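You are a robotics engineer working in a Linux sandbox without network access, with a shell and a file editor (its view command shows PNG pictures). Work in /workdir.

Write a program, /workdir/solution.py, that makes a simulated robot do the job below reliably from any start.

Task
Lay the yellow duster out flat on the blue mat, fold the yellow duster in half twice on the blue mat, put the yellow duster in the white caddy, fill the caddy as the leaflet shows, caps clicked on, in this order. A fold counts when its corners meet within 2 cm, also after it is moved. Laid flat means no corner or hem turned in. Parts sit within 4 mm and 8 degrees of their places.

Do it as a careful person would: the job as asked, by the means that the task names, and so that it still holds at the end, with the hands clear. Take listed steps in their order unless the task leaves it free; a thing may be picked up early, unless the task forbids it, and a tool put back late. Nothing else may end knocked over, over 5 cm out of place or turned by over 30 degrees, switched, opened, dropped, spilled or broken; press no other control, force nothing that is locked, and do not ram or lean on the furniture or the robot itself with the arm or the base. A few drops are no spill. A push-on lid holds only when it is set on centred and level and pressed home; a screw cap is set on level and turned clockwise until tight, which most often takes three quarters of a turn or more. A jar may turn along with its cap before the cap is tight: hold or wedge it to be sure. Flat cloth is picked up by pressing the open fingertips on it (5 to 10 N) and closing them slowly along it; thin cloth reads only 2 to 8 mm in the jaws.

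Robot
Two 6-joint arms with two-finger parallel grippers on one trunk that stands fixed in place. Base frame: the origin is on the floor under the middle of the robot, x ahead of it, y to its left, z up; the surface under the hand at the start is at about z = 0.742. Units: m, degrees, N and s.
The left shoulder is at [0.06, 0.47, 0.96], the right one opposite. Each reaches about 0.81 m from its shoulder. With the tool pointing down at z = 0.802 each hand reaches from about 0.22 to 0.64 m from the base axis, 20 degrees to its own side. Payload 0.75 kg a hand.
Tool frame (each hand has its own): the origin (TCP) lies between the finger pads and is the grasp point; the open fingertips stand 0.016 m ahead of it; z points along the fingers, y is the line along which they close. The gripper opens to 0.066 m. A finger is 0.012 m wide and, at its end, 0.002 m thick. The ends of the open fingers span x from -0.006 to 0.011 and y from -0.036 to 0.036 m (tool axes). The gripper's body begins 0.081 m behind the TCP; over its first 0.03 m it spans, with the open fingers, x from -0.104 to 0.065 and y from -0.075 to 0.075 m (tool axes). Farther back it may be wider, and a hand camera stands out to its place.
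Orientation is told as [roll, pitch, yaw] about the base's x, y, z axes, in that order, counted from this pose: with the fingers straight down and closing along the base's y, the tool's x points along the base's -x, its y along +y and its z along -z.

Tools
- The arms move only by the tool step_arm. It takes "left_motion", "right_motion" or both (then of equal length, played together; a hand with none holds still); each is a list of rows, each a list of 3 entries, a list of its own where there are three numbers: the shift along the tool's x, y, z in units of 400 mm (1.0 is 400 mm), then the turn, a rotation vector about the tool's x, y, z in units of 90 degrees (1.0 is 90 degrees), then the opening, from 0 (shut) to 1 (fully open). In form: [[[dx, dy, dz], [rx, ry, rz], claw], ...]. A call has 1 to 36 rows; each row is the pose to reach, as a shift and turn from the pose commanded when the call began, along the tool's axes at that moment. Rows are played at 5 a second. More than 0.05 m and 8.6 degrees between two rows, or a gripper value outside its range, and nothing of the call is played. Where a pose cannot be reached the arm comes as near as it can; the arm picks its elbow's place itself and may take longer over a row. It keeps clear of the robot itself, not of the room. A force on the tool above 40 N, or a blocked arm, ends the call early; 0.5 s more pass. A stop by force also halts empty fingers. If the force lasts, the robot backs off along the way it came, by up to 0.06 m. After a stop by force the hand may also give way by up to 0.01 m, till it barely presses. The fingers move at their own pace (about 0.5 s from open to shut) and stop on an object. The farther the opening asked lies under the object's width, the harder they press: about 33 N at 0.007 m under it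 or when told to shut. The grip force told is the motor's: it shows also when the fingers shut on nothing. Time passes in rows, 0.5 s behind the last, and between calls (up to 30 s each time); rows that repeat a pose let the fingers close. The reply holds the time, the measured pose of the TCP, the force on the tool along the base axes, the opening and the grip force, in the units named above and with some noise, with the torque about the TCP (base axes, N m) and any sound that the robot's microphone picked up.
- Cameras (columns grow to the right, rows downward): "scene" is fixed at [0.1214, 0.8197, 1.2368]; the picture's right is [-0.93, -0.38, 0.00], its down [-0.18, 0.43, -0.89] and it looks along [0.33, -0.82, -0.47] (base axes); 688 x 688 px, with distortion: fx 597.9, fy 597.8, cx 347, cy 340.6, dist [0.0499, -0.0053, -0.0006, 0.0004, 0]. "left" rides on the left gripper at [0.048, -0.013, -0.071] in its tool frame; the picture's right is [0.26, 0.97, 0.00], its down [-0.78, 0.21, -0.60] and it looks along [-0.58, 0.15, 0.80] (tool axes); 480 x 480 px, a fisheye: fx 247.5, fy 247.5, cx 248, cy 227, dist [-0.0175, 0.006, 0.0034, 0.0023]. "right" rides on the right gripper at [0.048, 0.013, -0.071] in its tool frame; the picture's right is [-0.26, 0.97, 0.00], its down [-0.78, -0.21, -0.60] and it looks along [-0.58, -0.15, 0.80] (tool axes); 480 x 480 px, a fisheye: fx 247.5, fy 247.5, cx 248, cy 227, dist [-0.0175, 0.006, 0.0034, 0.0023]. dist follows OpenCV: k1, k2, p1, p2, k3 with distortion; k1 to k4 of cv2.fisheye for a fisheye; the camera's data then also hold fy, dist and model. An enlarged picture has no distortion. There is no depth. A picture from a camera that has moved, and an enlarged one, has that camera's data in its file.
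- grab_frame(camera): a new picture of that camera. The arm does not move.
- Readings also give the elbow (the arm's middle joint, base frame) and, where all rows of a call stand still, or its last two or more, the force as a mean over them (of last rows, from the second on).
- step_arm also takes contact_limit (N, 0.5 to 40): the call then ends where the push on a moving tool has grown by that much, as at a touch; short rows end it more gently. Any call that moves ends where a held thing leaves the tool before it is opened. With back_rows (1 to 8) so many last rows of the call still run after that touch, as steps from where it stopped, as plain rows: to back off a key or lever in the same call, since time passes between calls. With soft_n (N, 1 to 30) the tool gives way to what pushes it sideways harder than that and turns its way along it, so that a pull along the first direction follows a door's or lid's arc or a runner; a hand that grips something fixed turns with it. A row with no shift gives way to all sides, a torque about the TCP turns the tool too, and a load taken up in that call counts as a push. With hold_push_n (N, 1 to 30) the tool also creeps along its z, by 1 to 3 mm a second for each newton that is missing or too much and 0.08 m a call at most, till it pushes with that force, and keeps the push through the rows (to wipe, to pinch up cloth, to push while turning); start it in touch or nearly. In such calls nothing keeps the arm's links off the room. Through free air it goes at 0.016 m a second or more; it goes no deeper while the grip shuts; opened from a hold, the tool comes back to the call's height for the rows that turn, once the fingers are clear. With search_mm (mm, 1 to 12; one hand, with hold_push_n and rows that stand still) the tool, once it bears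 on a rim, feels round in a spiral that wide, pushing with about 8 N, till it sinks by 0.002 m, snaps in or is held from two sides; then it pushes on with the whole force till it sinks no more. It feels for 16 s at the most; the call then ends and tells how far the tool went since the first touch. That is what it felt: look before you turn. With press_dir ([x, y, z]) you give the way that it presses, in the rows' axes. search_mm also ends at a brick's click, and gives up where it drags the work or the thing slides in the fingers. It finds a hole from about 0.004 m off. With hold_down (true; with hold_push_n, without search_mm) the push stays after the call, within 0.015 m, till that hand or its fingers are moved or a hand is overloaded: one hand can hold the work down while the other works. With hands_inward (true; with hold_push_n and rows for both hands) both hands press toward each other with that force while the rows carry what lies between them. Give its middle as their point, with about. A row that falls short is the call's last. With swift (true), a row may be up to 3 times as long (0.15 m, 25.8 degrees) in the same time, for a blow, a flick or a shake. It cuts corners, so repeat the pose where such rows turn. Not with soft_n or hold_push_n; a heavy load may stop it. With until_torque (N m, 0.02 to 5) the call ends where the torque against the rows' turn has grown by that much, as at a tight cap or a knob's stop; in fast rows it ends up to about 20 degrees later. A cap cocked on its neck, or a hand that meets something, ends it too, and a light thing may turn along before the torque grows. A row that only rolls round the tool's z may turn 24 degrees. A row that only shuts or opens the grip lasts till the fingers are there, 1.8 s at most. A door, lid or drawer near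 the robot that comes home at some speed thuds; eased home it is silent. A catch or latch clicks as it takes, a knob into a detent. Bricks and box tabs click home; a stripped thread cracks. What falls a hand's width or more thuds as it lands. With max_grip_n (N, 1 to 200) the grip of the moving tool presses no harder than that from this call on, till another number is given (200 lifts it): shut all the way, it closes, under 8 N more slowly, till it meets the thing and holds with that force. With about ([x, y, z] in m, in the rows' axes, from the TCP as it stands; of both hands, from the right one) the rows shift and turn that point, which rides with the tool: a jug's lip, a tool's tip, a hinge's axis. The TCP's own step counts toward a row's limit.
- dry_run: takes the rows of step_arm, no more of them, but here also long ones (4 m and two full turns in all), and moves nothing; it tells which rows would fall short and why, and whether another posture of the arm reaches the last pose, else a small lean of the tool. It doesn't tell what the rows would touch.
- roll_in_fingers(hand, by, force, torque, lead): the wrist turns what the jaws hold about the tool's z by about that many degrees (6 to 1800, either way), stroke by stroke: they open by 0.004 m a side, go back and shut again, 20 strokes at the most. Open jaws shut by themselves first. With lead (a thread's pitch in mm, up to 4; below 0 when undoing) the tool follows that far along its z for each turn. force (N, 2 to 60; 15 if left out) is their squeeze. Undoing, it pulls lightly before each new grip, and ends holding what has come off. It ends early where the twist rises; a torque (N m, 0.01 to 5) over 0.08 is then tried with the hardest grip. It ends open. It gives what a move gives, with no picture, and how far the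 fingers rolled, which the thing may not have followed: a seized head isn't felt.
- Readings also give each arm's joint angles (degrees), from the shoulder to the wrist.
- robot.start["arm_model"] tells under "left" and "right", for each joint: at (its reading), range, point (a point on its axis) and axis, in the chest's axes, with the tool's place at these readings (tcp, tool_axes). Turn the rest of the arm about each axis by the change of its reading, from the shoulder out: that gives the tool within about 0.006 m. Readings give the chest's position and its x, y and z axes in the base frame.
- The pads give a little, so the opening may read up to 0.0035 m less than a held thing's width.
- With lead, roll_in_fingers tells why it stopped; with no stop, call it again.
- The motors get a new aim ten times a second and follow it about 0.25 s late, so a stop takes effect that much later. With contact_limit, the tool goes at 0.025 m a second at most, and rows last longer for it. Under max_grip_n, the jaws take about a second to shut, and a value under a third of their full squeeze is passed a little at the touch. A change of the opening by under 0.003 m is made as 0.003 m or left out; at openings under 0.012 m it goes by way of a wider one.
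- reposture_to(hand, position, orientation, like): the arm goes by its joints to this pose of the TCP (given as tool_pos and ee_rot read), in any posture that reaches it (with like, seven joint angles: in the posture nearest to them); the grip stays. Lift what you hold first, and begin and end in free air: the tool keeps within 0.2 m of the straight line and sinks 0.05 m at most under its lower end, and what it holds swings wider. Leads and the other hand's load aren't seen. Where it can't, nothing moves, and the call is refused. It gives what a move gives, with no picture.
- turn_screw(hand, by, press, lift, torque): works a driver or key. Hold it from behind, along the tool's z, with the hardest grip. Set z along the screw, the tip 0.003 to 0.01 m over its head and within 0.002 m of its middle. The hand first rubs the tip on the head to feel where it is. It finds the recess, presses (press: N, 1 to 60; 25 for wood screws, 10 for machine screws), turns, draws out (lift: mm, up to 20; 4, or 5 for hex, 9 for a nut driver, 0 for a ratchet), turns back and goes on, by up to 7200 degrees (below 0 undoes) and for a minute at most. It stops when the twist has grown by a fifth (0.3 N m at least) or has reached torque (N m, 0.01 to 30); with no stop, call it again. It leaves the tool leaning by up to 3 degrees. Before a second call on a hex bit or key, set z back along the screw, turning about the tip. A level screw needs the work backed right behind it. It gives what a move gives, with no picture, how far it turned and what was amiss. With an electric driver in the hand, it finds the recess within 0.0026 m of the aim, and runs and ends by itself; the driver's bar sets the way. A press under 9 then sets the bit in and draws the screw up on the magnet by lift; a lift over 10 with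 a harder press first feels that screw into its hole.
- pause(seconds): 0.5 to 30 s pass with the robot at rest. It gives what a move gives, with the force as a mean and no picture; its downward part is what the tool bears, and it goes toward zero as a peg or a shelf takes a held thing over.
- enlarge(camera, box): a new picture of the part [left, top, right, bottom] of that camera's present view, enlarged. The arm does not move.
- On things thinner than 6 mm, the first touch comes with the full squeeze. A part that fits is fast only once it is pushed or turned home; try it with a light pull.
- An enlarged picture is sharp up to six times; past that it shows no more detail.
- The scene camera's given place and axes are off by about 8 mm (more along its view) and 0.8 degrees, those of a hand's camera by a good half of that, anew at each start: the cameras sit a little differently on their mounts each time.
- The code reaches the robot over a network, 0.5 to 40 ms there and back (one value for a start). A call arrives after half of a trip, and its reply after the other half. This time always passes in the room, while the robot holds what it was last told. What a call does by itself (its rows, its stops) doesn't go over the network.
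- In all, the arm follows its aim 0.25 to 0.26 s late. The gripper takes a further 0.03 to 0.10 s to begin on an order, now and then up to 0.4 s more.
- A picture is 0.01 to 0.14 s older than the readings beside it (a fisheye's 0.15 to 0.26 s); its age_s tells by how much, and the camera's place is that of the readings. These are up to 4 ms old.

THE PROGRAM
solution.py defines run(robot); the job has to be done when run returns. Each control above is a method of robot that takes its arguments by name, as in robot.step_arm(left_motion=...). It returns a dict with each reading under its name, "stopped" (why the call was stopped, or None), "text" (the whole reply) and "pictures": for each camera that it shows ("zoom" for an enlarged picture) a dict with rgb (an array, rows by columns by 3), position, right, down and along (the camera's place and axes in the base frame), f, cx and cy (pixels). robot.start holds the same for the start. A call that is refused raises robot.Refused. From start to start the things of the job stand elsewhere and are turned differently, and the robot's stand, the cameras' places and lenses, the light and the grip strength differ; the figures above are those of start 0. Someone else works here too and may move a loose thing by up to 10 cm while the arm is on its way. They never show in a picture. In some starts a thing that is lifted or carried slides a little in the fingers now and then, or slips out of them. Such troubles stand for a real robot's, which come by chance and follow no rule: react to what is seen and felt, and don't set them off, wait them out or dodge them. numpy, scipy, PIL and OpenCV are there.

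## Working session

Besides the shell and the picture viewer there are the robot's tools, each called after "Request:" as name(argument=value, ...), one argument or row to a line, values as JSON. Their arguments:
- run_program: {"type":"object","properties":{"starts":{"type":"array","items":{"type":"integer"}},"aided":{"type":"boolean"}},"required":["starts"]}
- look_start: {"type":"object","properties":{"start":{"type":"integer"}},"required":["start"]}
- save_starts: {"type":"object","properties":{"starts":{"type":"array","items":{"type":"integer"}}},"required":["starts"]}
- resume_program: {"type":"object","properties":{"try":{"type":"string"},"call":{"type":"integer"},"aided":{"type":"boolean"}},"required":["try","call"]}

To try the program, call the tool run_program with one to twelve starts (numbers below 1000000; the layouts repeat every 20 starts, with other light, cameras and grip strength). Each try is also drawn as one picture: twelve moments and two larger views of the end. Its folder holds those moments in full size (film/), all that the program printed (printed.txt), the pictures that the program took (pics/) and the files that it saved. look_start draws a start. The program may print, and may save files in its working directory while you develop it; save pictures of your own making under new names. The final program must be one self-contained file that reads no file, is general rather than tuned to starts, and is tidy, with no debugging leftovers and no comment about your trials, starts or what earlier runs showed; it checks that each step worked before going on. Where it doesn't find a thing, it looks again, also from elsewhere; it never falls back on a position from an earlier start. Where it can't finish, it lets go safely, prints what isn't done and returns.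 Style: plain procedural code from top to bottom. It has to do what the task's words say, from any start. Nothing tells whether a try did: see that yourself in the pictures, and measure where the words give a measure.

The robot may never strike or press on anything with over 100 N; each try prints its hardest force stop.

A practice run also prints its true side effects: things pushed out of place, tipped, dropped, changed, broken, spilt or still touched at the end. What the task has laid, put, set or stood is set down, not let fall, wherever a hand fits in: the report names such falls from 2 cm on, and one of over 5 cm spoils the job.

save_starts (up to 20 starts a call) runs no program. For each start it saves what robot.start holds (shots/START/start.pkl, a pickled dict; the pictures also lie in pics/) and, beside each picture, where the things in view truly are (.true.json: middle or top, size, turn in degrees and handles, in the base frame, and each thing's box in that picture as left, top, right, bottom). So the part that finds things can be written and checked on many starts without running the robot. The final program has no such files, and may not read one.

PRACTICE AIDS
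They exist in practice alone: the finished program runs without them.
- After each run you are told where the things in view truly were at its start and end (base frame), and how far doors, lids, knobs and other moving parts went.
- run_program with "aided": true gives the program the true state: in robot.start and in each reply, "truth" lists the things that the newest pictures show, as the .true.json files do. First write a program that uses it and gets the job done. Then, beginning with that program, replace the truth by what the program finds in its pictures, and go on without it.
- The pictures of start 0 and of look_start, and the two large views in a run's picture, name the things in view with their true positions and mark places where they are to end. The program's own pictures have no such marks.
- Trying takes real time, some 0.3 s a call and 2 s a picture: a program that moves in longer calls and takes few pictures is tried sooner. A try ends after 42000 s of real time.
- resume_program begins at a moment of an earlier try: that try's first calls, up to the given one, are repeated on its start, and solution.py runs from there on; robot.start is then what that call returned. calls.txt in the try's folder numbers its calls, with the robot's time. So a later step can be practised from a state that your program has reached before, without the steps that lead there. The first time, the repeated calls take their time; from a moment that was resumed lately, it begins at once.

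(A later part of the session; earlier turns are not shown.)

```bash
cd /workdir && cat src/a_head.py src/c_motion.py src/h_clothdo.py
```

```text
"""Lay out and fold the duster, put it in the caddy, then stand the cleaning kit in the caddy's wells.

Lengths are in metres and angles in degrees unless a name says otherwise. All poses are true poses in
the base frame: the motion layer makes up for joint offsets, sag and friction.
"""
import cv2
import numpy as np
from scipy import ndimage, signal
from scipy.optimize import least_squares
from scipy.spatial.transform import Rotation

HANDS = ("left", "right")
SIDE = {"left": 1, "right": -1}
OTHER = {"left": "right", "right": "left"}
UP = np.array([0.0, 0.0, 1.0])

MAT_Z = 0.742
TABLE_Z = 0.740
MAT_HALF = np.array([0.2193, 0.2143])

JAW = 0.066
TIP = np.array([0.0025, 0.0, 0.016])     # middle of the fingertips, tool frame

S = {}                                   # everything that is learnt while the program runs


class GiveUp(Exception):
    """A step cannot be finished."""


# ---------------------------------------------------------------- motion

FRICTION = np.radians([0.28, 0.27, 0.48, 0.14, 0.14, 0.34])     # how far a moving joint trails its command, without load


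def begin(robot):
    start = robot.start
    chest = np.array(start["chest position"])
    S.clear()
    S.update(robot=robot, shoulder={}, offset={}, mount={}, mount_read={}, command={}, aim={}, lead={},
             joints={}, lens=start["pictures"], gain={}, scene_fix=np.zeros(6), parts={}, tables={}, adrift=set(), clicks=0)
    S.update({"last seen": {}, "stowed": set(), "side shift": np.zeros(3)})
    for hand in HANDS:
        S["shoulder"][hand] = np.round(chest, 2) + [0.06, 0.47 * SIDE[hand], 0]
        S["offset"][hand] = np.zeros(6)
        S["lead"][hand] = np.zeros(6)
    take_readings(start)
    for hand in HANDS:
        p, R = read_pose(hand)
        picture = start["pictures"][hand]
        S["mount_read"][hand] = (R.T @ (picture["position"] - p), R.T @ camera_axes(picture))
        S["mount"][hand] = np.zeros(6)
        S["aim"][hand] = (p, R, min(start[hand + "_grip_width"], JAW))
        lose_track(hand)


def read_pose(hand):
    reply = S["reply"]
    R = Rotation.from_euler("xyz", reply[hand + "_ee_rot"], degrees=True).as_matrix() @ DOWN
    return np.array(reply[hand + "_tool_pos"]), R


def take_readings(reply):
    S["reply"] = reply
    S["clicks"] += any(sound in str(reply.get("heard")) for sound in ("click", "snap"))
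    for hand in HANDS:
        told = np.radians(np.delete(reply[hand + "_joint angles"], 2))
        S["joints"][hand] = inverse(hand, *read_pose(hand), told)


def pose(hand):
    """Where the TCP truly is, and its axes."""
    return forward(hand, S["joints"][hand] + S["offset"][hand])[:2]


def width(hand):
    return S["reply"][hand + "_grip_width"]


def tcp_for(tips, R):
    """The TCP that puts the middle of the fingertips at tips."""
    return np.asarray(tips, float) - R @ TIP


def friction(hand, q):
    return FRICTION + [0, 0.5, 0, 0, 0, 0] * np.abs(sag(hand, q))


def command_for(hand, q):
    """The pose to command so that the motors come to the angles q."""
    return forward(hand, q - sag(hand, q) + friction(hand, q) * S["lead"][hand])[:2]


def lose_track(hand, opening=None):
    """After a move that the robot ended or steered by itself, go on from where the hand is."""
    S["aim"][hand] = (*pose(hand), S["aim"][hand][2] if opening is None else opening)
    S["lead"][hand] = np.zeros(6)
    S["command"][hand] = command_for(hand, S["joints"][hand])
    S["adrift"].add(hand)


def find_track(hand):
    """In free air, command a pose outright, so that the commanded pose is known again and the wrist is not flipped."""
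    q = inverse(hand, *read_pose(hand))
    p, R = command_for(hand, q)
    try:
        reply = S["robot"].reposture_to(hand=hand, position=p.tolist(), like=np.insert(np.degrees(q), 2, 0).tolist(),
                                        orientation=Rotation.from_matrix(R @ DOWN).as_euler("xyz", degrees=True).tolist())
    except S["robot"].Refused:
        return
    take_readings(reply)
    S["command"][hand] = (p, R)
    S["adrift"].discard(hand)


def send(rows, **options):
    """Play commanded poses (position, axes, opening), as many for each hand. Returns why it stopped, or None."""
    count = len(next(iter(rows.values())))
    size = int(np.ceil(count / np.ceil(count / 36)))
    for first in range(0, count, size):
        motions = {}
        for hand, poses in rows.items():
            p0, R0 = S["command"][hand]
            motions[hand + "_motion"] = [
                [(R0.T @ (p - p0) / 0.4).tolist(), (rotlog(R0.T @ R) / (np.pi / 2)).tolist(),
                 float(np.clip(opening / JAW, 0, 1))] for p, R, opening in poses[first:first + size]]
        reply = S["robot"].step_arm(**motions, **options)
        take_readings(reply)
        stopped = reply["stopped"] or ("out of reach" if "out of reach" in reply["text"] else None)
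        for hand, poses in rows.items():
            S["command"][hand] = poses[first:first + size][-1][:2]
            if stopped or "hold_push_n" in options:
                lose_track(hand, poses[first:first + size][-1][2])
        if stopped:
            return stopped
    return None


def follow(paths, hold=0, **options):
    """Move through true poses, one a row, and then rest for hold rows."""
    rows = {}
    for hand, path in paths.items():
        before = inverse(hand, *S["aim"][hand][:2], S["joints"][hand])
        rows[hand] = []
        for p, R, opening in path:
            q = inverse(hand, p, R, before)
            lead = S["lead"][hand]
            extra = (lead - np.clip(lead, -1, 1)) * np.exp(-np.abs(q - before).max() / np.radians(12))
            S["lead"][hand] = np.clip(lead + (q - before) / np.radians(0.12), np.minimum(extra, 0) - 1, np.maximum(extra, 0) + 1)
            rows[hand].append((*command_for(hand, q - S["offset"][hand]), opening))
            before = q
        S["aim"][hand] = path[-1]
    rows = split_long_rows(rows, 3 if options.get("swift") else 1)
    return send({hand: r + [r[-1]] * hold for hand, r in rows.items()}, **options)


def blend(a, b, t):
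    return a[0] + (b[0] - a[0]) * t, a[1] @ rotvec(rotlog(a[1].T @ b[1]) * t), a[2] + (b[2] - a[2]) * t


def stride(a, b, step, turn):
    return max(norm(b[0] - a[0]) / step, np.degrees(norm(rotlog(a[1].T @ b[1]))) / turn)


def split_long_rows(rows, scale):
    last = {hand: (*S["command"][hand], r[0][2]) for hand, r in rows.items()}
    out = {hand: [] for hand in rows}
    for i in range(len(next(iter(rows.values())))):
        parts = int(max(stride(last[h], rows[h][i], 0.0495 * scale, 8.5 * scale) for h in rows)) + 1
        for hand in rows:
            out[hand] += [blend(last[hand], rows[hand][i], k / parts) for k in range(1, parts + 1)]
            last[hand] = rows[hand][i]
    return out


def move(goals, step=0.042, turn=7.2, hold=0, **options):
    """Move hands along straight lines through waypoints (position, axes, opening); None keeps a value."""
    ways = {}
    for hand, points in goals.items():
        ways[hand] = [S["aim"][hand]]
        for point in points if isinstance(points, list) else [points]:
            point = tuple(point) + (None,) * (3 - len(point))
            ways[hand].append(tuple(old if new is None else new for old, new in zip(ways[hand][-1], point)))
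    legs = max(len(way) for way in ways.values()) - 1
    for way in ways.values():
        way += [way[-1]] * (legs + 1 - len(way))
    lengths = [max(max(stride(w[i], w[i + 1], step, turn), abs(w[i + 1][2] - w[i][2]) / 0.03, 1e-3)
                   for w in ways.values()) for i in range(legs)]
    ends = np.cumsum([0] + lengths)
    count = int(np.ceil(ends[-1] + (1.0 if ends[-1] > 1 else 0)))
    pace = np.minimum(1, np.minimum(np.arange(count) + 0.7, (count - np.arange(count) - 0.5) / 1.3))
    marks = np.interp(np.cumsum(pace) / pace.sum() * ends[-1], ends, np.arange(legs + 1))
    paths = {hand: [blend(way[min(int(m), legs - 1)], way[min(int(m), legs - 1) + 1], m - min(int(m), legs - 1))
                    for m in marks] for hand, way in ways.items()}
    return follow(paths, hold, **options)


def set_jaws(openings, rows=1, hold=0, **options):
    """Open or shut the fingers over so many rows while the arms hold their commands."""
    poses = {}
    for hand, opening in openings.items():
        p, R, before = S["aim"][hand]
        poses[hand] = [(*S["command"][hand], o) for o in list(np.linspace(before, opening, rows + 1)[1:]) + [opening] * hold]
        S["aim"][hand] = (p, R, opening)
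    return send(poses, **options)


def miss(hand):
    """From where the TCP is to where it should be."""
    return S["aim"][hand][0] - pose(hand)[0]


def settle(hands, tolerance=0.001, tries=3, slack=0.0):
    """Take out what sag and friction have left of the error, in free air. The height may stay off by slack."""
    for _ in range(tries):
        rows = {}
        for hand in hands:
            p, R, opening = S["aim"][hand]
            p = p - np.clip(miss(hand)[2], -slack, slack) * UP
            if norm(p - pose(hand)[0]) < tolerance and norm(rotlog(R.T @ pose(hand)[1])) < np.radians(1):
                continue
            now = S["joints"][hand]
            q = inverse(hand, p, R, now) - S["offset"][hand]
            lead = (inverse(hand, *S["command"][hand], now) + sag(hand, now) - now) / friction(hand, now)
            way = np.sign(q - now) * (np.abs(q - now) > np.radians(0.07))
            S["lead"][hand] = np.where(way == 0, 0.8 * lead, way * np.clip(way * lead, 0.85, 3))
            rows[hand] = [(*command_for(hand, q), opening)]
        if not rows:
            return
        send(split_long_rows(rows, 1))



# ---------------------------------------------------------------- handling the duster

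V = {}  #DBG
CLOTH_GRIP = 18
LAYER = 0.0013
STROKING = 0.01                          # how far the fingers are open for a stroke


def tips_at(xy, z, R, opening):
    return tcp_for(at_height(xy, z), R), R, opening


def yaw_of(R):
    """The heading of a tool, apart from its lean."""
    axis = np.cross(R[:, 2], -UP)
    upright = rotvec(unit(axis) * np.arccos(np.clip(-R[2, 2], -1, 1))) @ R
    return angle_of(-upright[:, 0])


def pinch_options(hand, xy, ridge, opening, strict=1.0, wish=None, slides=()):
    """Poses for a pinch at xy whose ridge runs about along a heading, as (cost, pose), the cheapest first.

    The fingers catch best when they lean. They can also make the given slides from there."""
    options, room = [], obstacles()
    toward, ground = bearing(hand, xy), ground_at(xy)
    shifts = [np.zeros(3)] + [at_height(slide, 0) for slide in slides]
    for off in np.r_[-90:270:15, -7.5, 7.5, 172.5, 187.5]:
        heading = toward + wrap(ridge + off - toward)
        least = least_tilt(hand, [at_height(xy, ground + z) + shift for z in (0.01, 0.06) for shift in shifts], heading, 50, 0.006)
        for tilt in [] if least is None else sorted({max(least, tilt) for tilt in (0, 12, 18, 24, 27, 30, 36, 42)}):
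            p, R, _ = goal = tips_at(xy, ground + 0.0055 * np.sin(np.radians(tilt)) - 0.001, facing(heading, tilt), opening)
            clear = min(gap(fine_balls(p + shift, R, opening), room) for shift in shifts + [0.04 * UP])
            if clear > 0.002 and all(reachable(hand, p + shift, R) for shift in shifts):
                cost = strict * (wrap(off, 180) / 25) ** 2 + ((tilt - 18) / (40 if tilt > 18 else 14)) ** 2 + 2 * max(0, 1 - clear / 0.025) ** 2
                options.append((cost + (wrap(heading - (toward if wish is None else wish)) / 90) ** 2, goal))
    return sorted(options, key=lambda option: option[0])


def corner_options(hand, at, inward, inset, opening, strict=1.0, wish=None, slides=()):
    """The fingers straddle the corner and fold it along its bisector, from which it springs flat again."""
    return pinch_options(hand, at + inset * inward, angle_of(inward), opening, strict, wish, slides)


def pair_poses(options):
    """The cheapest choice of an option for each hand that keeps the arms apart, as (cost, poses), or None."""
    if len(options) < 2:
        return next(((cost, {hand: goal}) for hand in options for cost, goal in options[hand]), None)
    balls = {hand: [arm_balls(hand, *goal) for _, goal in options[hand][:60]] for hand in HANDS}
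    pairs = sorted((options["left"][i][0] + options["right"][j][0], i, j)
                   for i in range(len(balls["left"])) for j in range(len(balls["right"])))
    for cost, i, j in pairs:
        if gap(balls["left"][i], balls["right"][j]) > 0.016:
            return cost, {"left": options["left"][i][1], "right": options["right"][j][1]}
    return None


def slid(goal, by):
    return goal[0] + at_height(by, 0), goal[1], goal[2]


def shifted(hands, shifts):
    return {hand: slid(S["aim"][hand], shifts[hand]) for hand in hands}


def press_down(goals, force):
    """From just above, bring the fingertips to bear. Tells whether that went without a stop."""
    settle(list(goals), 0.002, 1)
    return not move({hand: pressed(hand, goal, force) for hand, goal in goals.items()}, step=0.008)


def nip(goals, force, gives):
    """Press the fingertips down, slide them by what the pinch takes up of the cloth, and draw them together."""
    if press_down(goals, force):
        if gives:
            move(shifted(goals, gives), step=0.006)
        for _ in range(3):
            set_jaws({hand: 0.0 for hand in goals}, hold=1, max_grip_n=CLOTH_GRIP)
            if all(width(hand) < 0.0008 or S["reply"][hand + "_grip_force"] > 0.7 * CLOTH_GRIP for hand in goals):
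                break
    dbg('nip', *[(h[0], round(np.degrees(np.arccos(-g[1][2, 2]))), round(yaw_of(g[1])), width(h), S['reply'][h + '_grip_force'], (miss(h) * 1000).round().tolist()) for h, g in goals.items()])  #DBG


def approach(goals):
    """Take hands to just above their poses, and an idle hand out of the way."""
    ways = {hand: [raised(goal, 0.05), raised(goal, 0.02), raised(goal, 0.011)] for hand, goal in goals.items()}
    if all(norm(S["aim"][hand][0] - way[0][0]) < 0.07 and hand not in S["adrift"] for hand, way in ways.items()):
        move(ways)
    else:
        travel({hand: ways.get(hand, rest_pose(hand)) for hand in HANDS})


def pinch(goals, gives=None, force=6):
    """Pinch up the duster. Tells whether every hand has cloth; if not, all let go."""
    approach(goals)
    nip(goals, force, gives)
    missed = {hand: (*goal[:2], goal[2] + 0.008) for hand, goal in goals.items() if not has_cloth(hand)}
    if missed:
        move({hand: (goal[0] + 0.02 * UP,) for hand, goal in missed.items()}, step=0.02)
        set_jaws({hand: goal[2] for hand, goal in missed.items()})
        move({hand: raised(goal, 0.011) for hand, goal in missed.items()}, step=0.02)
        nip(missed, 10, gives)
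    if all(has_cloth(hand) for hand in goals):
        move({hand: (at_height(S["aim"][hand][0], goal[0][2] + 0.025), goal[1]) for hand, goal in goals.items()}, step=0.02)
    if all(has_cloth(hand) for hand in goals):
        return True
    dbg('MISSED')  #DBG
    let_go(goals)
    return False


def unpinch(goals, slides=None):
    """Press the held cloth down and spread the fingers on it, so that the ridge between them lies flat again."""
    shut = {hand: (*goal[:2], 0.0) for hand, goal in goals.items()}
    move({hand: raised(goal, 0.011) for hand, goal in shut.items()}, step=0.01)
    press_down(shut, 4)
    set_jaws({hand: goal[2] for hand, goal in goals.items()}, rows=4, hold=1)
    if slides:
        move(shifted(goals, slides), step=0.006)
    move({hand: (S["aim"][hand][0] + 0.045 * UP,) for hand in goals}, step=0.02)


def at_most(vector, length):
    return vector * min(1.0, length / (norm(vector) + 1e-9))


def stroke(goals, slides):
    """From just above, slide the uppermost layer of the duster with the fingertips. Friction in the joints may lift them off on the way."""
    if not press_down(goals, 3.5):
        return
    left, touch = dict(slides), {hand: pose(hand)[0][2] for hand in goals}
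    for most in (0.006, 0.012, 0.015, 0.015, 0.015):
        before = {hand: pose(hand)[0] for hand in goals if norm(left[hand]) > 0.0018}
        if not before or move({hand: raised(slid(S["aim"][hand], at_most(left[hand], most)), min(0.0, touch[hand] + 0.001 - p[2]))
                               for hand, p in before.items()}, step=0.006):
            break
        for hand, p in before.items():
            left[hand] = left[hand] - (pose(hand)[0] - p)[:2] * (pose(hand)[0][2] < touch[hand] + 0.003)
    dbg('stroked', *[(h[0], (slides[h] * 1000).round().tolist(), (left[h] * 1000).round().tolist(), round((touch[h] - goals[h][0][2]) * 1000), round((pose(h)[0][2] - touch[h]) * 1000)) for h in goals])  #DBG


def lifted_off(goals, height):
    """The poses at a height straight over where the hands have got to."""
    return {hand: (at_height(pose(hand)[0], goal[0][2] + height), *goal[1:]) for hand, goal in goals.items()}


def has_cloth(hand):
    return 0.0008 < width(hand) < 0.02


def let_go(hands, opening=0.045):
    """Open the fingers and lift them off."""
    set_jaws({h: opening for h in hands})
    move({h: (S["aim"][h][0] - 0.02 * S["aim"][h][1][:, 2] + 0.04 * UP,) for h in hands}, step=0.03)


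def holding(hand, xy, height, yaw, lean=10, swing=0.0):
    """A pose with the shut fingertips at xy, so high over the mat, leaning as nearly so far as the reach allows.

    It leans away from the shoulder, or with swing that much more toward the tool's own heading."""
    toward = bearing(hand, xy) + swing * wrap(yaw - bearing(hand, xy), 180)
    steepest = None
    for tilt in sorted(np.arange(0, 66, 2.5), key=lambda tilt: abs(tilt - lean)):
        goal = tips_at(xy, MAT_Z + height, facing(toward, tilt, np.clip(wrap(yaw - toward), -150, 150)), 0.0)
        body = hand_balls(goal[0], goal[1], 0.045)
        if steepest is None or (body[:, 2] - body[:, 3])[body[:, 3] > 0.02].min() > MAT_Z + 0.006:
            if reachable(hand, goal[0], goal[1], 0.008):
                return goal
            steepest = goal if steepest is None or goal[1][2, 2] > steepest[1][2, 2] else steepest
    if swing > 0:
        return holding(hand, xy, height, yaw, lean, swing - 0.25)
    if norm(xy - S["shoulder"][hand][:2]) < 0.5:
        steepest = tips_at(xy, MAT_Z + height, facing(toward, 0, np.clip(wrap(yaw - toward), -150, 150)), 0.0)
    p = pulled_in(hand, steepest[0], steepest[1], 0)
    if norm(p - steepest[0]) > 0.004: dbg('short', hand, np.round(xy, 3), round(height, 3), norm(p - steepest[0]).round(3))  #DBG
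    return p, steepest[1], 0.0


def carry(ways, step=0.04, **options):
    """Take the fingertips through waypoints (xy, height, yaw), leaning the hands apart as far as needed."""
    for lean, swing in ((10, 0), (20, 0), (30, 0), (30, 1), (35, 1), (40, 1), (40, 0.5), (45, 1)):
        poses = {hand: [holding(hand, *point, lean, swing) for point in way] for hand, way in ways.items()}
        if way_gap(poses) > 0.015:
            break
    if lean > 10: dbg('lean', lean, swing, way_gap(poses).round(3))  #DBG
    return move(poses, step=step, **options)


def grip_of(hand):
    """Where the fingertips are meant to be, and the tool's heading."""
    p, R, _ = S["aim"][hand]
    return (p + R @ TIP)[:2], yaw_of(R)


def line_ways(marks):
    """Waypoints for two hands that hold a line.

    A mark is the line's middle, height, heading (right to left) and length."""
    (left, left_yaw), (right, right_yaw) = grip_of("left"), grip_of("right")
    first = angle_of(left - right)
    return {hand: [(np.asarray(middle) + SIDE[hand] * span / 2 * direction(heading), height, yaw + wrap(heading - first))
                   for middle, height, heading, span in marks] for hand, yaw in zip(HANDS, (left_yaw, right_yaw))}


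def hang_up(middle, height, heading, slack=0.0, **options):
    """Lift the held line, turn it and take it to a place."""
    left, right = grip_of("left")[0], grip_of("right")[0]
    start, first = (left + right) / 2, angle_of(left - right)
    return carry(line_ways([(start + t * (middle - start), h * height, first + t * wrap(heading - first), norm(left - right) - slack)
                            for t, h in ((0, 0.4), (0.15, 0.75), (0.4, 1), (0.7, 1), (1, 1))]), **options)


def held_span():
    return norm(grip_of("left")[0] - grip_of("right")[0])


def work_centre():
    """Where the middle of the flat duster is to lie: on the mat, in reach of both hands, and away from the parts."""
    slack = MAT_HALF - SIDE_LENGTH / 2 - 0.02
    return S["mat"][:2] + np.clip([0.45 - S["mat"][0], -0.015 - 0.4 * max(0.0, S["mat"][:2].sum() - 0.6)], -slack, slack)


def drag_out(hand):
    """Let the duster hang from one hand, then draw it down along the mat's diagonal."""
    side, centre = SIDE[hand], work_centre()
    start = np.array([max(centre[0] - 0.15, S["mat"][0] - 0.18), centre[1] - side * 0.14])
    for reach in np.arange(0.16, 0.0, -0.02):
        end = centre + [0.15, side * reach]
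        if room_gap(holding(hand, end, 0.02, bearing(hand, end))) > 0.04:
            break
    here, yaw = grip_of(hand)
    other = {OTHER[hand]: [rest_pose(OTHER[hand])] * 3}
    move({hand: [holding(hand, here, h, yaw + t * wrap(bearing(hand, here) - yaw), 35 * t) for h, t in ((0.15, 0.2), (0.3, 0.6), (0.5, 1))], **other})
    if has_cloth(hand):
        move({hand: holding(hand, start, 0.44, bearing(hand, start), 35)}, hold=2)
        points = [(start + t * (end - start), h) for t, h in ((0.4, 0.24), (0.85, 0.05), (1, 0.022))]
        carry({hand: [(xy, h, bearing(hand, xy)) for xy, h in points]})
    held = has_cloth(hand)
    let_go([hand])
    return held


def stretch(most):
    """Draw the hands apart till the duster is taut between them. Returns their distance then."""
    def apart(by, **options):
        return move({h: (S["aim"][h][0] + [0, SIDE[h] * by / 2, 0],) for h in HANDS}, **options)

    apart(0.016, step=0.004)
    if most > held_span() and apart(most - held_span(), step=0.005, contact_limit=5):
        dbg('taut', round(held_span(), 3))  #DBG
        for hand in HANDS:
            find_track(hand)
        return held_span() - 0.006
    return held_span()


def lay_down(start, end, height, heading, span, hold=0):
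    """Draw the hanging duster down from start to end, with the held line clear of what stands about."""
    room = obstacles()
    for slack, aside in [(slack, aside) for slack in np.arange(0, max(0.001, span - 0.29), 0.02) for aside in (0, 0.012, -0.012, 0.024, -0.024)]:
        ways = line_ways([(start + t * (end - start + [0, aside]), max(0.022, h * height), heading, span - min(1, 1.3 * t) * slack)
                          for t, h in ((0.05, 0.88), (0.45, 0.46), (0.86, 0.11), (1, 0))])
        if span < 0.3 or min(gap(fine_balls(*holding(hand, *point)[:2], 0.045), room) for hand in HANDS for point in ways[hand][1:]) > 0.012:
            break
    carry(ways, step=0.035, hold=hold)
    dbg('laid', round(slack + abs(aside), 3), *[(width(h), (miss(h) * 1000).round().tolist()) for h in HANDS])  #DBG


def still_held():
    """Tells whether both hands still have the duster. If only one has, that one lays it down."""
    holders = [hand for hand in HANDS if has_cloth(hand)]
    if len(holders) < 2:
        dbg('LOST', holders)  #DBG
        let_go([hand for hand in HANDS if hand not in holders])
    if len(holders) == 1:
        drag_out(holders[0])
    return len(holders) == 2
```

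```bash
cd /workdir && cat src/g_clothsee.py src/i_unfold.py
```

```text
# ---------------------------------------------------------------- seeing the duster

SIDE_LENGTH = 0.313
CELL = 0.0015
PLAN = np.stack([*np.meshgrid(np.arange(0.15, 0.87, CELL), np.arange(-0.6, 0.68, CELL), indexing="ij")], -1)


def cloth_mask(view):
    h, s, v = hsv(view)
    sure = tidy((h > 40) & (h < 62) & (s > 0.5) & (v > 25), 2)
    return tidy((h > 38) & (h < 90) & (s > 0.25) & grow(sure, 8))


def bare_mask(view):
    """Where the mat, the table or the caddy is seen."""
    h, s, v = hsv(view)
    return ((h > 150) & (h < 250) & (s > 0.15) & (v > 50) & ((h > 196) | (s < 0.4))) | ((s < 0.3) & (v > 100))


def footprint(views, heights):
    """The cells of the plan over which, at one of the heights, some camera sees the duster and none sees past it."""
    masks = [(cloth_mask(view), bare_mask(view)) for view in views]
    found = np.zeros(PLAN.shape[:2], bool)
    for z in heights:
        points = np.dstack([PLAN, np.full(PLAN.shape[:2], MAT_Z + z)])
        seen, past = np.zeros_like(found), np.zeros_like(found)
        for view, (cloth, bare) in zip(views, masks):
            pixels = project(view, points)
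            seen |= sample(cloth.astype(np.float32), pixels) > 0.5
            past |= sample((bare & ~cloth).astype(np.float32), pixels) > 0.5
        found |= seen & ~past
    labels, count = ndimage.label(tidy(found, 2))
    sizes = np.bincount(labels.ravel())[1:]
    return ndimage.binary_fill_holes(labels == 1 + sizes.argmax()) if count and sizes.max() * CELL ** 2 > 0.004 else None


def outline_of(cells, spacing=0.002):
    """Evenly spaced points round a footprint, anticlockwise."""
    contour = max(cv2.findContours(cells.astype(np.uint8), cv2.RETR_EXTERNAL, cv2.CHAIN_APPROX_NONE)[0], key=len)[:, 0]
    points = ndimage.gaussian_filter1d(PLAN[contour[:, 1], contour[:, 0]], 1.0, axis=0, mode="wrap")
    if cv2.contourArea(points.astype(np.float32), True) < 0:
        points = points[::-1]
    points = np.vstack([points, points[:1]])
    along = np.r_[0, np.cumsum(norm(np.diff(points, axis=0)))]
    marks = np.arange(0, along[-1], spacing)
    return np.c_[np.interp(marks, along, points[:, 0]), np.interp(marks, along, points[:, 1])]


def cross(a, b):
    return a[..., 0] * b[..., 1] - a[..., 1] * b[..., 0]


def inner_angles(outline, span):
    ahead, behind = np.roll(outline, -span, 0) - outline, np.roll(outline, span, 0) - outline
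    return np.degrees(np.arctan2(cross(ahead, behind), (ahead * behind).sum(1))) % 360


def outline_tips(outline):
    """The outline's convex vertices: place, inward direction, angle and index."""
    angles = inner_angles(outline, 10)
    found = []
    for i in np.flatnonzero((angles < 150) & (angles == ndimage.minimum_filter1d(angles, 21, mode="wrap"))):
        ahead = np.roll(outline, -i, 0)
        behind = np.roll(ahead[::-1], 1, 0)
        a, b = unit(ahead[13] - ahead[3]), unit(behind[13] - behind[3])
        found.append(dict(at=outline[i], inward=unit(unit(ahead[18] - ahead[0]) + unit(behind[18] - behind[0])), index=i,
                          angle=np.degrees(np.arctan2(cross(a, b), a @ b))))
    return found


def bulge(outline, a, b):
    """How far the outline strays from the straight line between two of its points, the shorter way round."""
    i, j = sorted(norm(outline - point).argmin() for point in (a, b))
    between = outline[i:j + 1] if j - i < len(outline) / 2 else np.vstack([outline[j:], outline[:i + 1]])
    return np.abs(cross(between - a, unit(b - a))).max()


def edge_at(cloth, near, inward):
    """The point of the outline on the line through a point, on the side that inward points away from."""
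    off = cloth["outline"] - near
    return near + inward * (off[np.abs(cross(off, inward)) < 0.012] @ inward).min()


def survey_pose(hand, centre, height=1.13):
    heading = bearing(hand, centre)
    out = min(0.46, norm(centre[:2] - S["shoulder"][hand][:2]) - 0.13)
    return at_height(S["shoulder"][hand][:2] + out * direction(heading), height), facing(heading, 8), JAW


def box_round(centre, half, top=MAT_Z):
    return np.array([[centre[0] + a * half, centre[1] + b * half, z] for a in (-1, 0, 1) for b in (-1, 0, 1) for z in (MAT_Z, top)])


def quad_of(outline):
    """The four corners of a roughly rectangular outline, anticlockwise, and those of the least rectangle round it."""
    box = cv2.boxPoints(cv2.minAreaRect((outline * 1000).astype(np.float32))).astype(float) / 1000
    box = box if cross(box[1] - box[0], box[2] - box[1]) > 0 else box[::-1]
    outward = unit(box - np.roll(box, 1, 0)) + unit(box - np.roll(box, -1, 0))
    return np.array([sharpened(outline, i) for i in (outline @ outward.T).argmax(0)]), box


def sharpened(outline, index):
    """Where the two sides of a rounded vertex meet."""
    ahead = np.roll(outline, -index, 0)
    behind = np.roll(ahead[::-1], 1, 0)
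    (p, a), (q, b) = [(side[5:12].mean(0), unit(side[14:22].mean(0) - side[5:12].mean(0))) for side in (ahead, behind)]
    shift = p + a * cross(q - p, b) / (cross(a, b) + 1e-9) - outline[index]
    return outline[index] + shift * min(1, 0.008 / norm(shift))


def describe_cloth(views, heights=(0.002, 0.012, 0.024)):
    cells = footprint(views, heights)
    if cells is None:
        return None
    outline = outline_of(cells)
    corners, box = quad_of(outline)
    return dict(views=views, outline=outline, tips=outline_tips(outline), centre=PLAN[cells].mean(0),
                share=cells.sum() * (CELL / SIDE_LENGTH) ** 2, corners=corners, box=box)


def survey(centre, half=0.25):
    """Look down on the duster from two places: with both hands, or with one where it lies to a side."""
    if abs(centre[1]) < 0.21:
        travel({hand: survey_pose(hand, centre) for hand in HANDS}, hold=1)
        return describe_cloth([look(hand, box_round(centre, half)) for hand in HANDS])
    hand, views = "left" if centre[1] > 0 else "right", []
    for shift in ([0.06, 0.05], [0.0, -0.12]):
        R = facing(bearing(hand, centre), 8)
        p = pulled_in(hand, at_height(centre + np.multiply(shift, [1, SIDE[hand]]), 1.02), R)
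        travel({hand: (p, R, JAW), OTHER[hand]: rest_pose(OTHER[hand])}, hold=1)
        views.append(look(hand, box_round(centre, 0.7 * half)))
    return describe_cloth(views)


def find_cloth(near, half=0.25):
    """Look for the duster about a place, and then all over the table."""
    for spot in [near] + list(S["mat"][:2] + np.array([[0, 0], [-0.1, 0.34], [-0.05, -0.34], [0.15, 0.3]])):
        cloth = survey(spot, half)
        if cloth is not None and np.abs(cloth["outline"] - spot).max() > 0.96 * half:
            cloth = survey(cloth["centre"], 0.28)
        if cloth is not None:
            return cloth
        half = 0.3
    raise GiveUp("the duster was not found")


def cloth_light(view):
    """The logarithm of the duster's brightness, far less beside it; where fingers are in the way; and where the duster is."""
    if "light" not in view:
        light, seen = np.log(view["rgb"][..., :2].astype(np.float32).mean(2) + 5), cloth_mask(view)
        view["light"] = np.dstack([np.where(seen, light, light - 0.6), grow(finger_mask(view), 14), seen]).astype(np.float32)
    return view["light"]


def edges_at(view, at, outward):
    """The edges that are met on the way out through a point, each as a point and a direction. The last is the outline.

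    The edge of a layer that lies on another shows as a thin dark line."""
    along = np.array([-outward[1], outward[0], 0])
    out, across, slopes = np.arange(-0.045, 0.06, 0.0005), np.arange(-0.011, 0.0111, 0.001), np.arange(-0.3, 0.31, 0.05)
    outward, drops = at_height(outward, 0), []
    for slope in slopes:
        points = at + (out[:, None] + slope * across)[..., None] * outward + across[:, None] * along
        light, hidden, seen = cv2.split(sample(cloth_light(view), project(view, points), 1))
        light = ndimage.gaussian_filter1d(ndimage.uniform_filter1d(light, 5, axis=1), 1.0, axis=0)
        lines = ndimage.grey_closing(light, size=(13, 1)) - light
        steps = np.roll(light, 2, 0) - np.roll(light, -2, 0) - 0.15
        drops.append(np.median(np.maximum(lines, steps) * (ndimage.maximum_filter(hidden, 7) < 0.5), axis=1)[:-2])
    drop = np.max(drops, axis=0)
    drop[:6] = 0
    last = np.flatnonzero((seen[:, len(across) // 2] > 0.5) & (hidden[:, len(across) // 2] < 0.5))
    peaks = signal.find_peaks(drop, 0.04, distance=5, prominence=0.025)[0]
    return [((at + out[i] * outward)[:2], unit(along + slopes[np.array(drops)[:, i - 1:i + 2].sum(1).argmax()] * outward)[:2])
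            for i in peaks if len(last) and i < last[-1] + 4]


def top_corner(view, near, sides):
    """The corner of the uppermost layer, looked for about a point; sides are the two outward directions there."""
    corner = near[:2] - 0.02 * (sides[0] + sides[1])
    edges = [(corner, sides[1]), (corner, sides[0])]
    for i in (0, 1, 0, 1):
        found = edges_at(view, at_height(corner - 0.014 * sides[1 - i], near[2]), sides[i])
        if not found:
            return None
        edges[i] = found[0]
        (p, a), (q, b) = edges
        corner = p + a * cross(q - p, b) / cross(a, b)
    return corner


def outer_corners(view, near, sides):
    """The corners of the duster's outline about a point that point out between two directions."""
    steps = np.arange(-0.06, 0.04, 0.0005)
    plan = near[:2] + steps[:, None, None] * sides[0] + steps[:, None] * sides[1]
    pixels = project(view, np.dstack([plan, np.full(plan.shape[:2], near[2])]))
    seen, hidden = sample(cloth_mask(view).astype(np.float32), pixels) > 0.5, sample(cloth_light(view), pixels, 1)[..., 1] > 0.5
    contours = cv2.findContours(seen.astype(np.uint8), cv2.RETR_EXTERNAL, cv2.CHAIN_APPROX_NONE)[0]
    if not contours:
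        return []
    cells = max(contours, key=len)[:, 0]
    reach = ndimage.gaussian_filter1d(cells.sum(1).astype(float), 1, mode="wrap")
    peaks = signal.find_peaks(np.roll(reach, -reach.argmin()), prominence=4)[0] + reach.argmin()
    return [plan[row, column] for column, row in cells[peaks % len(cells)] if min(row, column) > 10 and not hidden[row, column]]


def on_mat(points, margin=0.0):
    return (np.abs((points - S["mat"][:2]) @ turn_z(S["mat"][2])[:2, :2]) < MAT_HALF - margin).all()


def ground_at(xy):
    """The height of what a thing lies or stands on there."""
    if "caddy" in S and np.abs((xy[:2] - S["caddy"][:2]) @ turn_z(S["caddy"][2])[:2, :2]).max() < TRAY_HALF:
        return FLOOR_Z
    return MAT_Z if on_mat(xy[:2]) else TABLE_Z


# ---------------------------------------------------------------- laying the duster out


def by_nearness(corners):
    """The near and the far corners of a quadrangle, each by the hand on its side."""
    turns = [np.roll(corners, -i, 0) for i in range(4)]
    near_left, near_right, far_right, far_left = max(turns, key=lambda c: unit(c[2] + c[3] - c[0] - c[1])[0])
    return {"left": near_left, "right": near_right}, {"left": far_left, "right": far_right}


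def is_corner(cloth, point):
    return any(norm(tip["at"] - point) < 0.011 and 60 < tip["angle"] < 112 for tip in cloth["tips"])


def is_hem(cloth, a, b, shortest, straight=0.022):
    return is_corner(cloth, a) and is_corner(cloth, b) and shortest < norm(a - b) < SIDE_LENGTH + 0.02 and bulge(cloth["outline"], a, b) < straight


def is_flat(cloth):
    corners = cloth["corners"]
    return cloth["share"] > 0.965 and all(is_hem(cloth, a, b, 0.299, 0.013) for a, b in zip(corners, np.roll(corners, 1, 0)))


def is_nearly_flat(cloth):
    corners = cloth["corners"]
    return cloth["share"] > 0.9 and all(norm(a - b) > 0.27 and bulge(cloth["outline"], a, b) < 0.026 for a, b in zip(corners, np.roll(corners, 1, 0)))


def fetch(cloth, toward, attempt):
    """Take the duster by one corner, if it can be the farthest toward a direction, and drag it out on the mat."""
    inset, opening = ((0.022, 0.04), (0.032, 0.05), (0.045, 0.04))[attempt % 3]
    tips = sorted(cloth["tips"], key=lambda tip: 0.0006 * max(0, tip["angle"] - 110) - tip["at"] @ toward)
    for tip in tips + [dict(at=cloth["centre"], inward=-toward)]:
        hands = sorted(HANDS, key=lambda hand: SIDE[hand] * (-0.08 - tip["at"][1]))
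        for hand in hands if (tip["at"] + inset * tip["inward"])[0] > S["mat"][0] - MAT_HALF[0] + 0.01 else []:
            for _, goal in corner_options(hand, tip["at"], tip["inward"], inset, opening, 0.3)[:1]:
                snap(cloth, {hand: goal}, 'fetch')  #DBG
                return pinch({hand: goal}) and drag_out(hand)
    return False


def promise(cloth, a, b, kite):
    """How well the duster should open when it hangs from two tips. What hung lowest last time lies nearest, and is a true corner."""
    length = norm(a["at"] - b["at"])
    sharp = np.prod([np.interp(tip["angle"], [100, 140], [1, 0.5]) for tip in (a, b)])
    if kite:
        return np.exp((length - 0.4) / 0.05) * sharp
    lowest = min(a["at"][0], b["at"][0]) - cloth["outline"][:, 0].min()
    return (sharp * np.exp(-((length - 0.295) / 0.07) ** 2) * np.interp(lowest, [0.01, 0.1], [1, 0.6])
            * np.interp(bulge(cloth["outline"], a["at"], b["at"]), [0.01, 0.06], [1, 0.4]))


def best_pair(cloth, kite, attempt):
    """Poses with which to take the duster by the two tips that promise most, or None.

    Where two corners may lie on each other, the pinch is set back so that it takes the upper one alone."""
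    pairs = [(promise(cloth, left, right, kite), left, right) for left in cloth["tips"] for right in cloth["tips"]
             if norm(left["at"] - right["at"]) > 0.15 and abs(wrap(angle_of(left["at"] - right["at"]) - 90)) < 100]
    best = None
    for worth, left, right in sorted(pairs, key=lambda pair: -pair[0]):
        if best is not None and worth < best[0]:
            break
        skew, options = wrap(angle_of(left["at"] - right["at"]) - 90), {}
        for hand, tip in zip(HANDS, (left, right)):
            doubled = not kite and cloth["share"] < 0.7 and tip["angle"] > 72
            inset, opening = (((0.038, 0.036), (0.055, 0.04), (0.022, 0.036)) if doubled else ((0.025, 0.044), (0.035, 0.05), (0.02, 0.044)))[attempt % 3]
            options[hand] = corner_options(hand, tip["at"], tip["inward"], inset, opening, 0.3, skew - SIDE[hand] * 35)
        found = pair_poses(options)
        if found and (best is None or worth * (1 - 0.03 * found[0]) > best[0]):
            best = worth * (1 - 0.03 * found[0]), found[1]


def spread_away(goals):
    """Lift the duster by two points and lay it down away from the robot; aslant if it hangs by its diagonal."""
    centre = work_centre()
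    near = np.array([max(0.27, centre[0] - 0.21), centre[1]])
    if not pinch(goals):
        return False
    hang_up(near, 0.33, 90, 0.02)
    if not still_held():
        return False
    span = stretch(0.39)
    if span < 0.325:
        lay_down(near, centre + [0.15, 0], 0.33, 90, span)
    else:
        carry(line_ways([(near + [0.01, 0.04], 0.27, 62, span)]))
        lay_down(near + [0.01, 0.04], np.array([centre[0] + 0.07, S["mat"][1] - 0.005]), 0.27, 62, span)
    let_go(HANDS)
    return True


def near_corner_poses(corners, inset, opening, gives=None):
    near, far = by_nearness(corners)
    inward = {h: unit(unit(far[h] - near[h]) + unit(near[OTHER[h]] - near[h])) for h in HANDS}
    found = pair_poses({h: corner_options(h, near[h] + (gives[h] if gives else 0), inward[h], inset, opening, 3) for h in HANDS})
    return found and found[1]


def square_at(centre, turn=0.0):
    return centre + SIDE_LENGTH / 2 * np.array([[-1, -1], [1, -1], [1, 1], [-1, 1]]) @ turn_z(turn)[:2, :2].T


def spread_toward(cloth, attempt):
    """Lift the duster by its near corners, lay it down toward the robot and spread the corners out again."""
    inset, opening, give = 0.018 + 0.004 * (attempt % 2), V['open'] + 0.006 * (attempt % 2), 0.003
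    centre, near = work_centre(), by_nearness(cloth["corners"])[0]
    goals = near_corner_poses(cloth["corners"], inset, opening)
    ends = near_corner_poses(square_at(centre), inset, opening, {h: np.array([0, -SIDE[h] * give]) for h in HANDS})
    snap(cloth, goals, 'toward')  #DBG
    if not goals or not ends or not pinch(goals, {h: (give + 0.002) * unit(near[OTHER[h]] - near[h]) for h in HANDS}):
        return False
    far = np.array([min(centre[0] + 0.21, 0.69), centre[1]])
    span = SIDE_LENGTH - inset * 2 ** 0.5 - 2 * give
    hang_up(far, 0.32, 90, held_span() - span)
    if not still_held():
        return False
    lay_down(far, centre + [inset / 2 ** 0.5 - SIDE_LENGTH / 2 + 0.008, 0], 0.32, 90, span)
    unpinch(ends, {h: np.array([-0.004, SIDE[h] * (give + 0.005)]) for h in HANDS})
    return True


def iron(points, inward, pulls):
    """Skim out over two points of the hem, to knock flat what stands up there, and on the way pull them out."""
    options, runs = {}, {}
    for hand in HANDS:
        for runs[hand] in np.outer([-0.026, -0.014, 0.0], inward[hand]):
            options[hand] = corner_options(hand, points[hand], inward[hand], 0.028, STROKING, 0, None, [0.03 * inward[hand], pulls[hand] + runs[hand]])
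            if options[hand]:
                break
    found = pair_poses({hand: options[hand] for hand in HANDS if options[hand]})
    dbg('iron', found and list(found[1]), *[(pulls[h] * 1000).round().tolist() for h in HANDS])  #DBG
    if found:
        goals = {h: raised(goal, 0.002) for h, goal in found[1].items()}
        approach({h: slid(goal, 0.03 * inward[h]) for h, goal in goals.items()})
        move({h: [raised(slid(goal, 0.025 * inward[h]), V['skim']), raised(goal, V['skim'])] for h, goal in goals.items()}, step=0.012)
        stroke(goals, pulls)
        move({h: [goal, slid(goal, runs[h]), raised(slid(goal, runs[h]), 0.04)] for h, goal in lifted_off(goals, V['skim']).items()}, step=0.012)


def smooth(cloth):
    """Stroke the corners, and the sides if they are drawn in, out to where they lie when the duster is flat."""
    corners, centre = cloth["corners"], cloth["corners"].mean(0)
    ideal = square_at(centre, np.degrees(np.angle(((corners - centre) @ [1, 1j] * 1j ** -np.arange(4)).sum())) + 135)
    (near, far), (ideal_near, ideal_far) = by_nearness(corners), by_nearness(ideal)
    across = {h: unit(ideal_near[OTHER[h]] - ideal_near[h]) for h in HANDS}
    waist = {h: edge_at(cloth, centre, across[h]) for h in HANDS}
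    lack = SIDE_LENGTH - norm(waist["left"] - waist["right"])
    if lack > 0.012:
        iron(waist, across, {h: -(lack / 2 + 0.003) * across[h] for h in HANDS})
    for row, ideal_row in ((near, ideal_near), (far, ideal_far)):
        inward = {h: unit(centre - row[h]) for h in HANDS}
        iron(row, inward, {h: at_most(ideal_row[h] - row[h] - V['taut'] * inward[h], 0.03) for h in HANDS})


def lay_flat(cloth, toward):
    """Open the duster out, beginning with its corner that lies toward a direction. Returns what is seen of it when it is flat."""
    last, best, idle, spreads, smoothings = None, 0.0, 0 if cloth["share"] > 0.45 else 9, 0, 0
    for step in range(V['steps']):
        near, whole = by_nearness(cloth["corners"])[0], on_mat(cloth["corners"])
        best, idle = (cloth["share"], 0) if last and cloth["share"] > best + 0.08 else (best, idle + (last != "smoothed"))
        dbg('STEP', step, last, round(cloth['share'], 3), (norm(cloth['corners'] - np.roll(cloth['corners'], 1, 0)) * 1000).round().tolist(), [int(is_corner(cloth, c)) for c in cloth['corners']], tgaps()); tcloth('step')  #DBG
        if last == "smoothed" and whole and is_flat(cloth):
            return cloth
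        if smoothings < (2 if cloth["share"] < 0.95 else 3) and whole and is_nearly_flat(cloth):
            snap(cloth, {}, 'smooth')  #DBG
            smooth(cloth)
            last, smoothings = "smoothed", smoothings + 1
        elif idle > 5 or not on_mat(cloth["centre"], 0.06):
            last, best, smoothings = "kite" if fetch(cloth, toward, step) else None, 0.0, 0
            toward = direction(180 + 40 * (step % 3 - 1)) if last else toward
        elif last != "missed" and (cloth["share"] > 0.88 and norm(near["left"] - near["right"]) > 0.28
                                   or cloth["share"] > 0.72 and is_hem(cloth, near["left"], near["right"], 0.285 if last == "laid" else 0.295)):
            last, spreads, smoothings = "spread" if spread_toward(cloth, spreads) else "missed", spreads + 1, 0
        else:
            goals = best_pair(cloth, last == "kite", idle)
            snap(cloth, goals, 'pair')  #DBG
            last, idle, smoothings = ("laid", idle, 0) if goals and spread_away(goals) else (last, idle + 1, 0)
        cloth = find_cloth(work_centre() if last else cloth["centre"])
    raise GiveUp("the duster does not lie flat")
```

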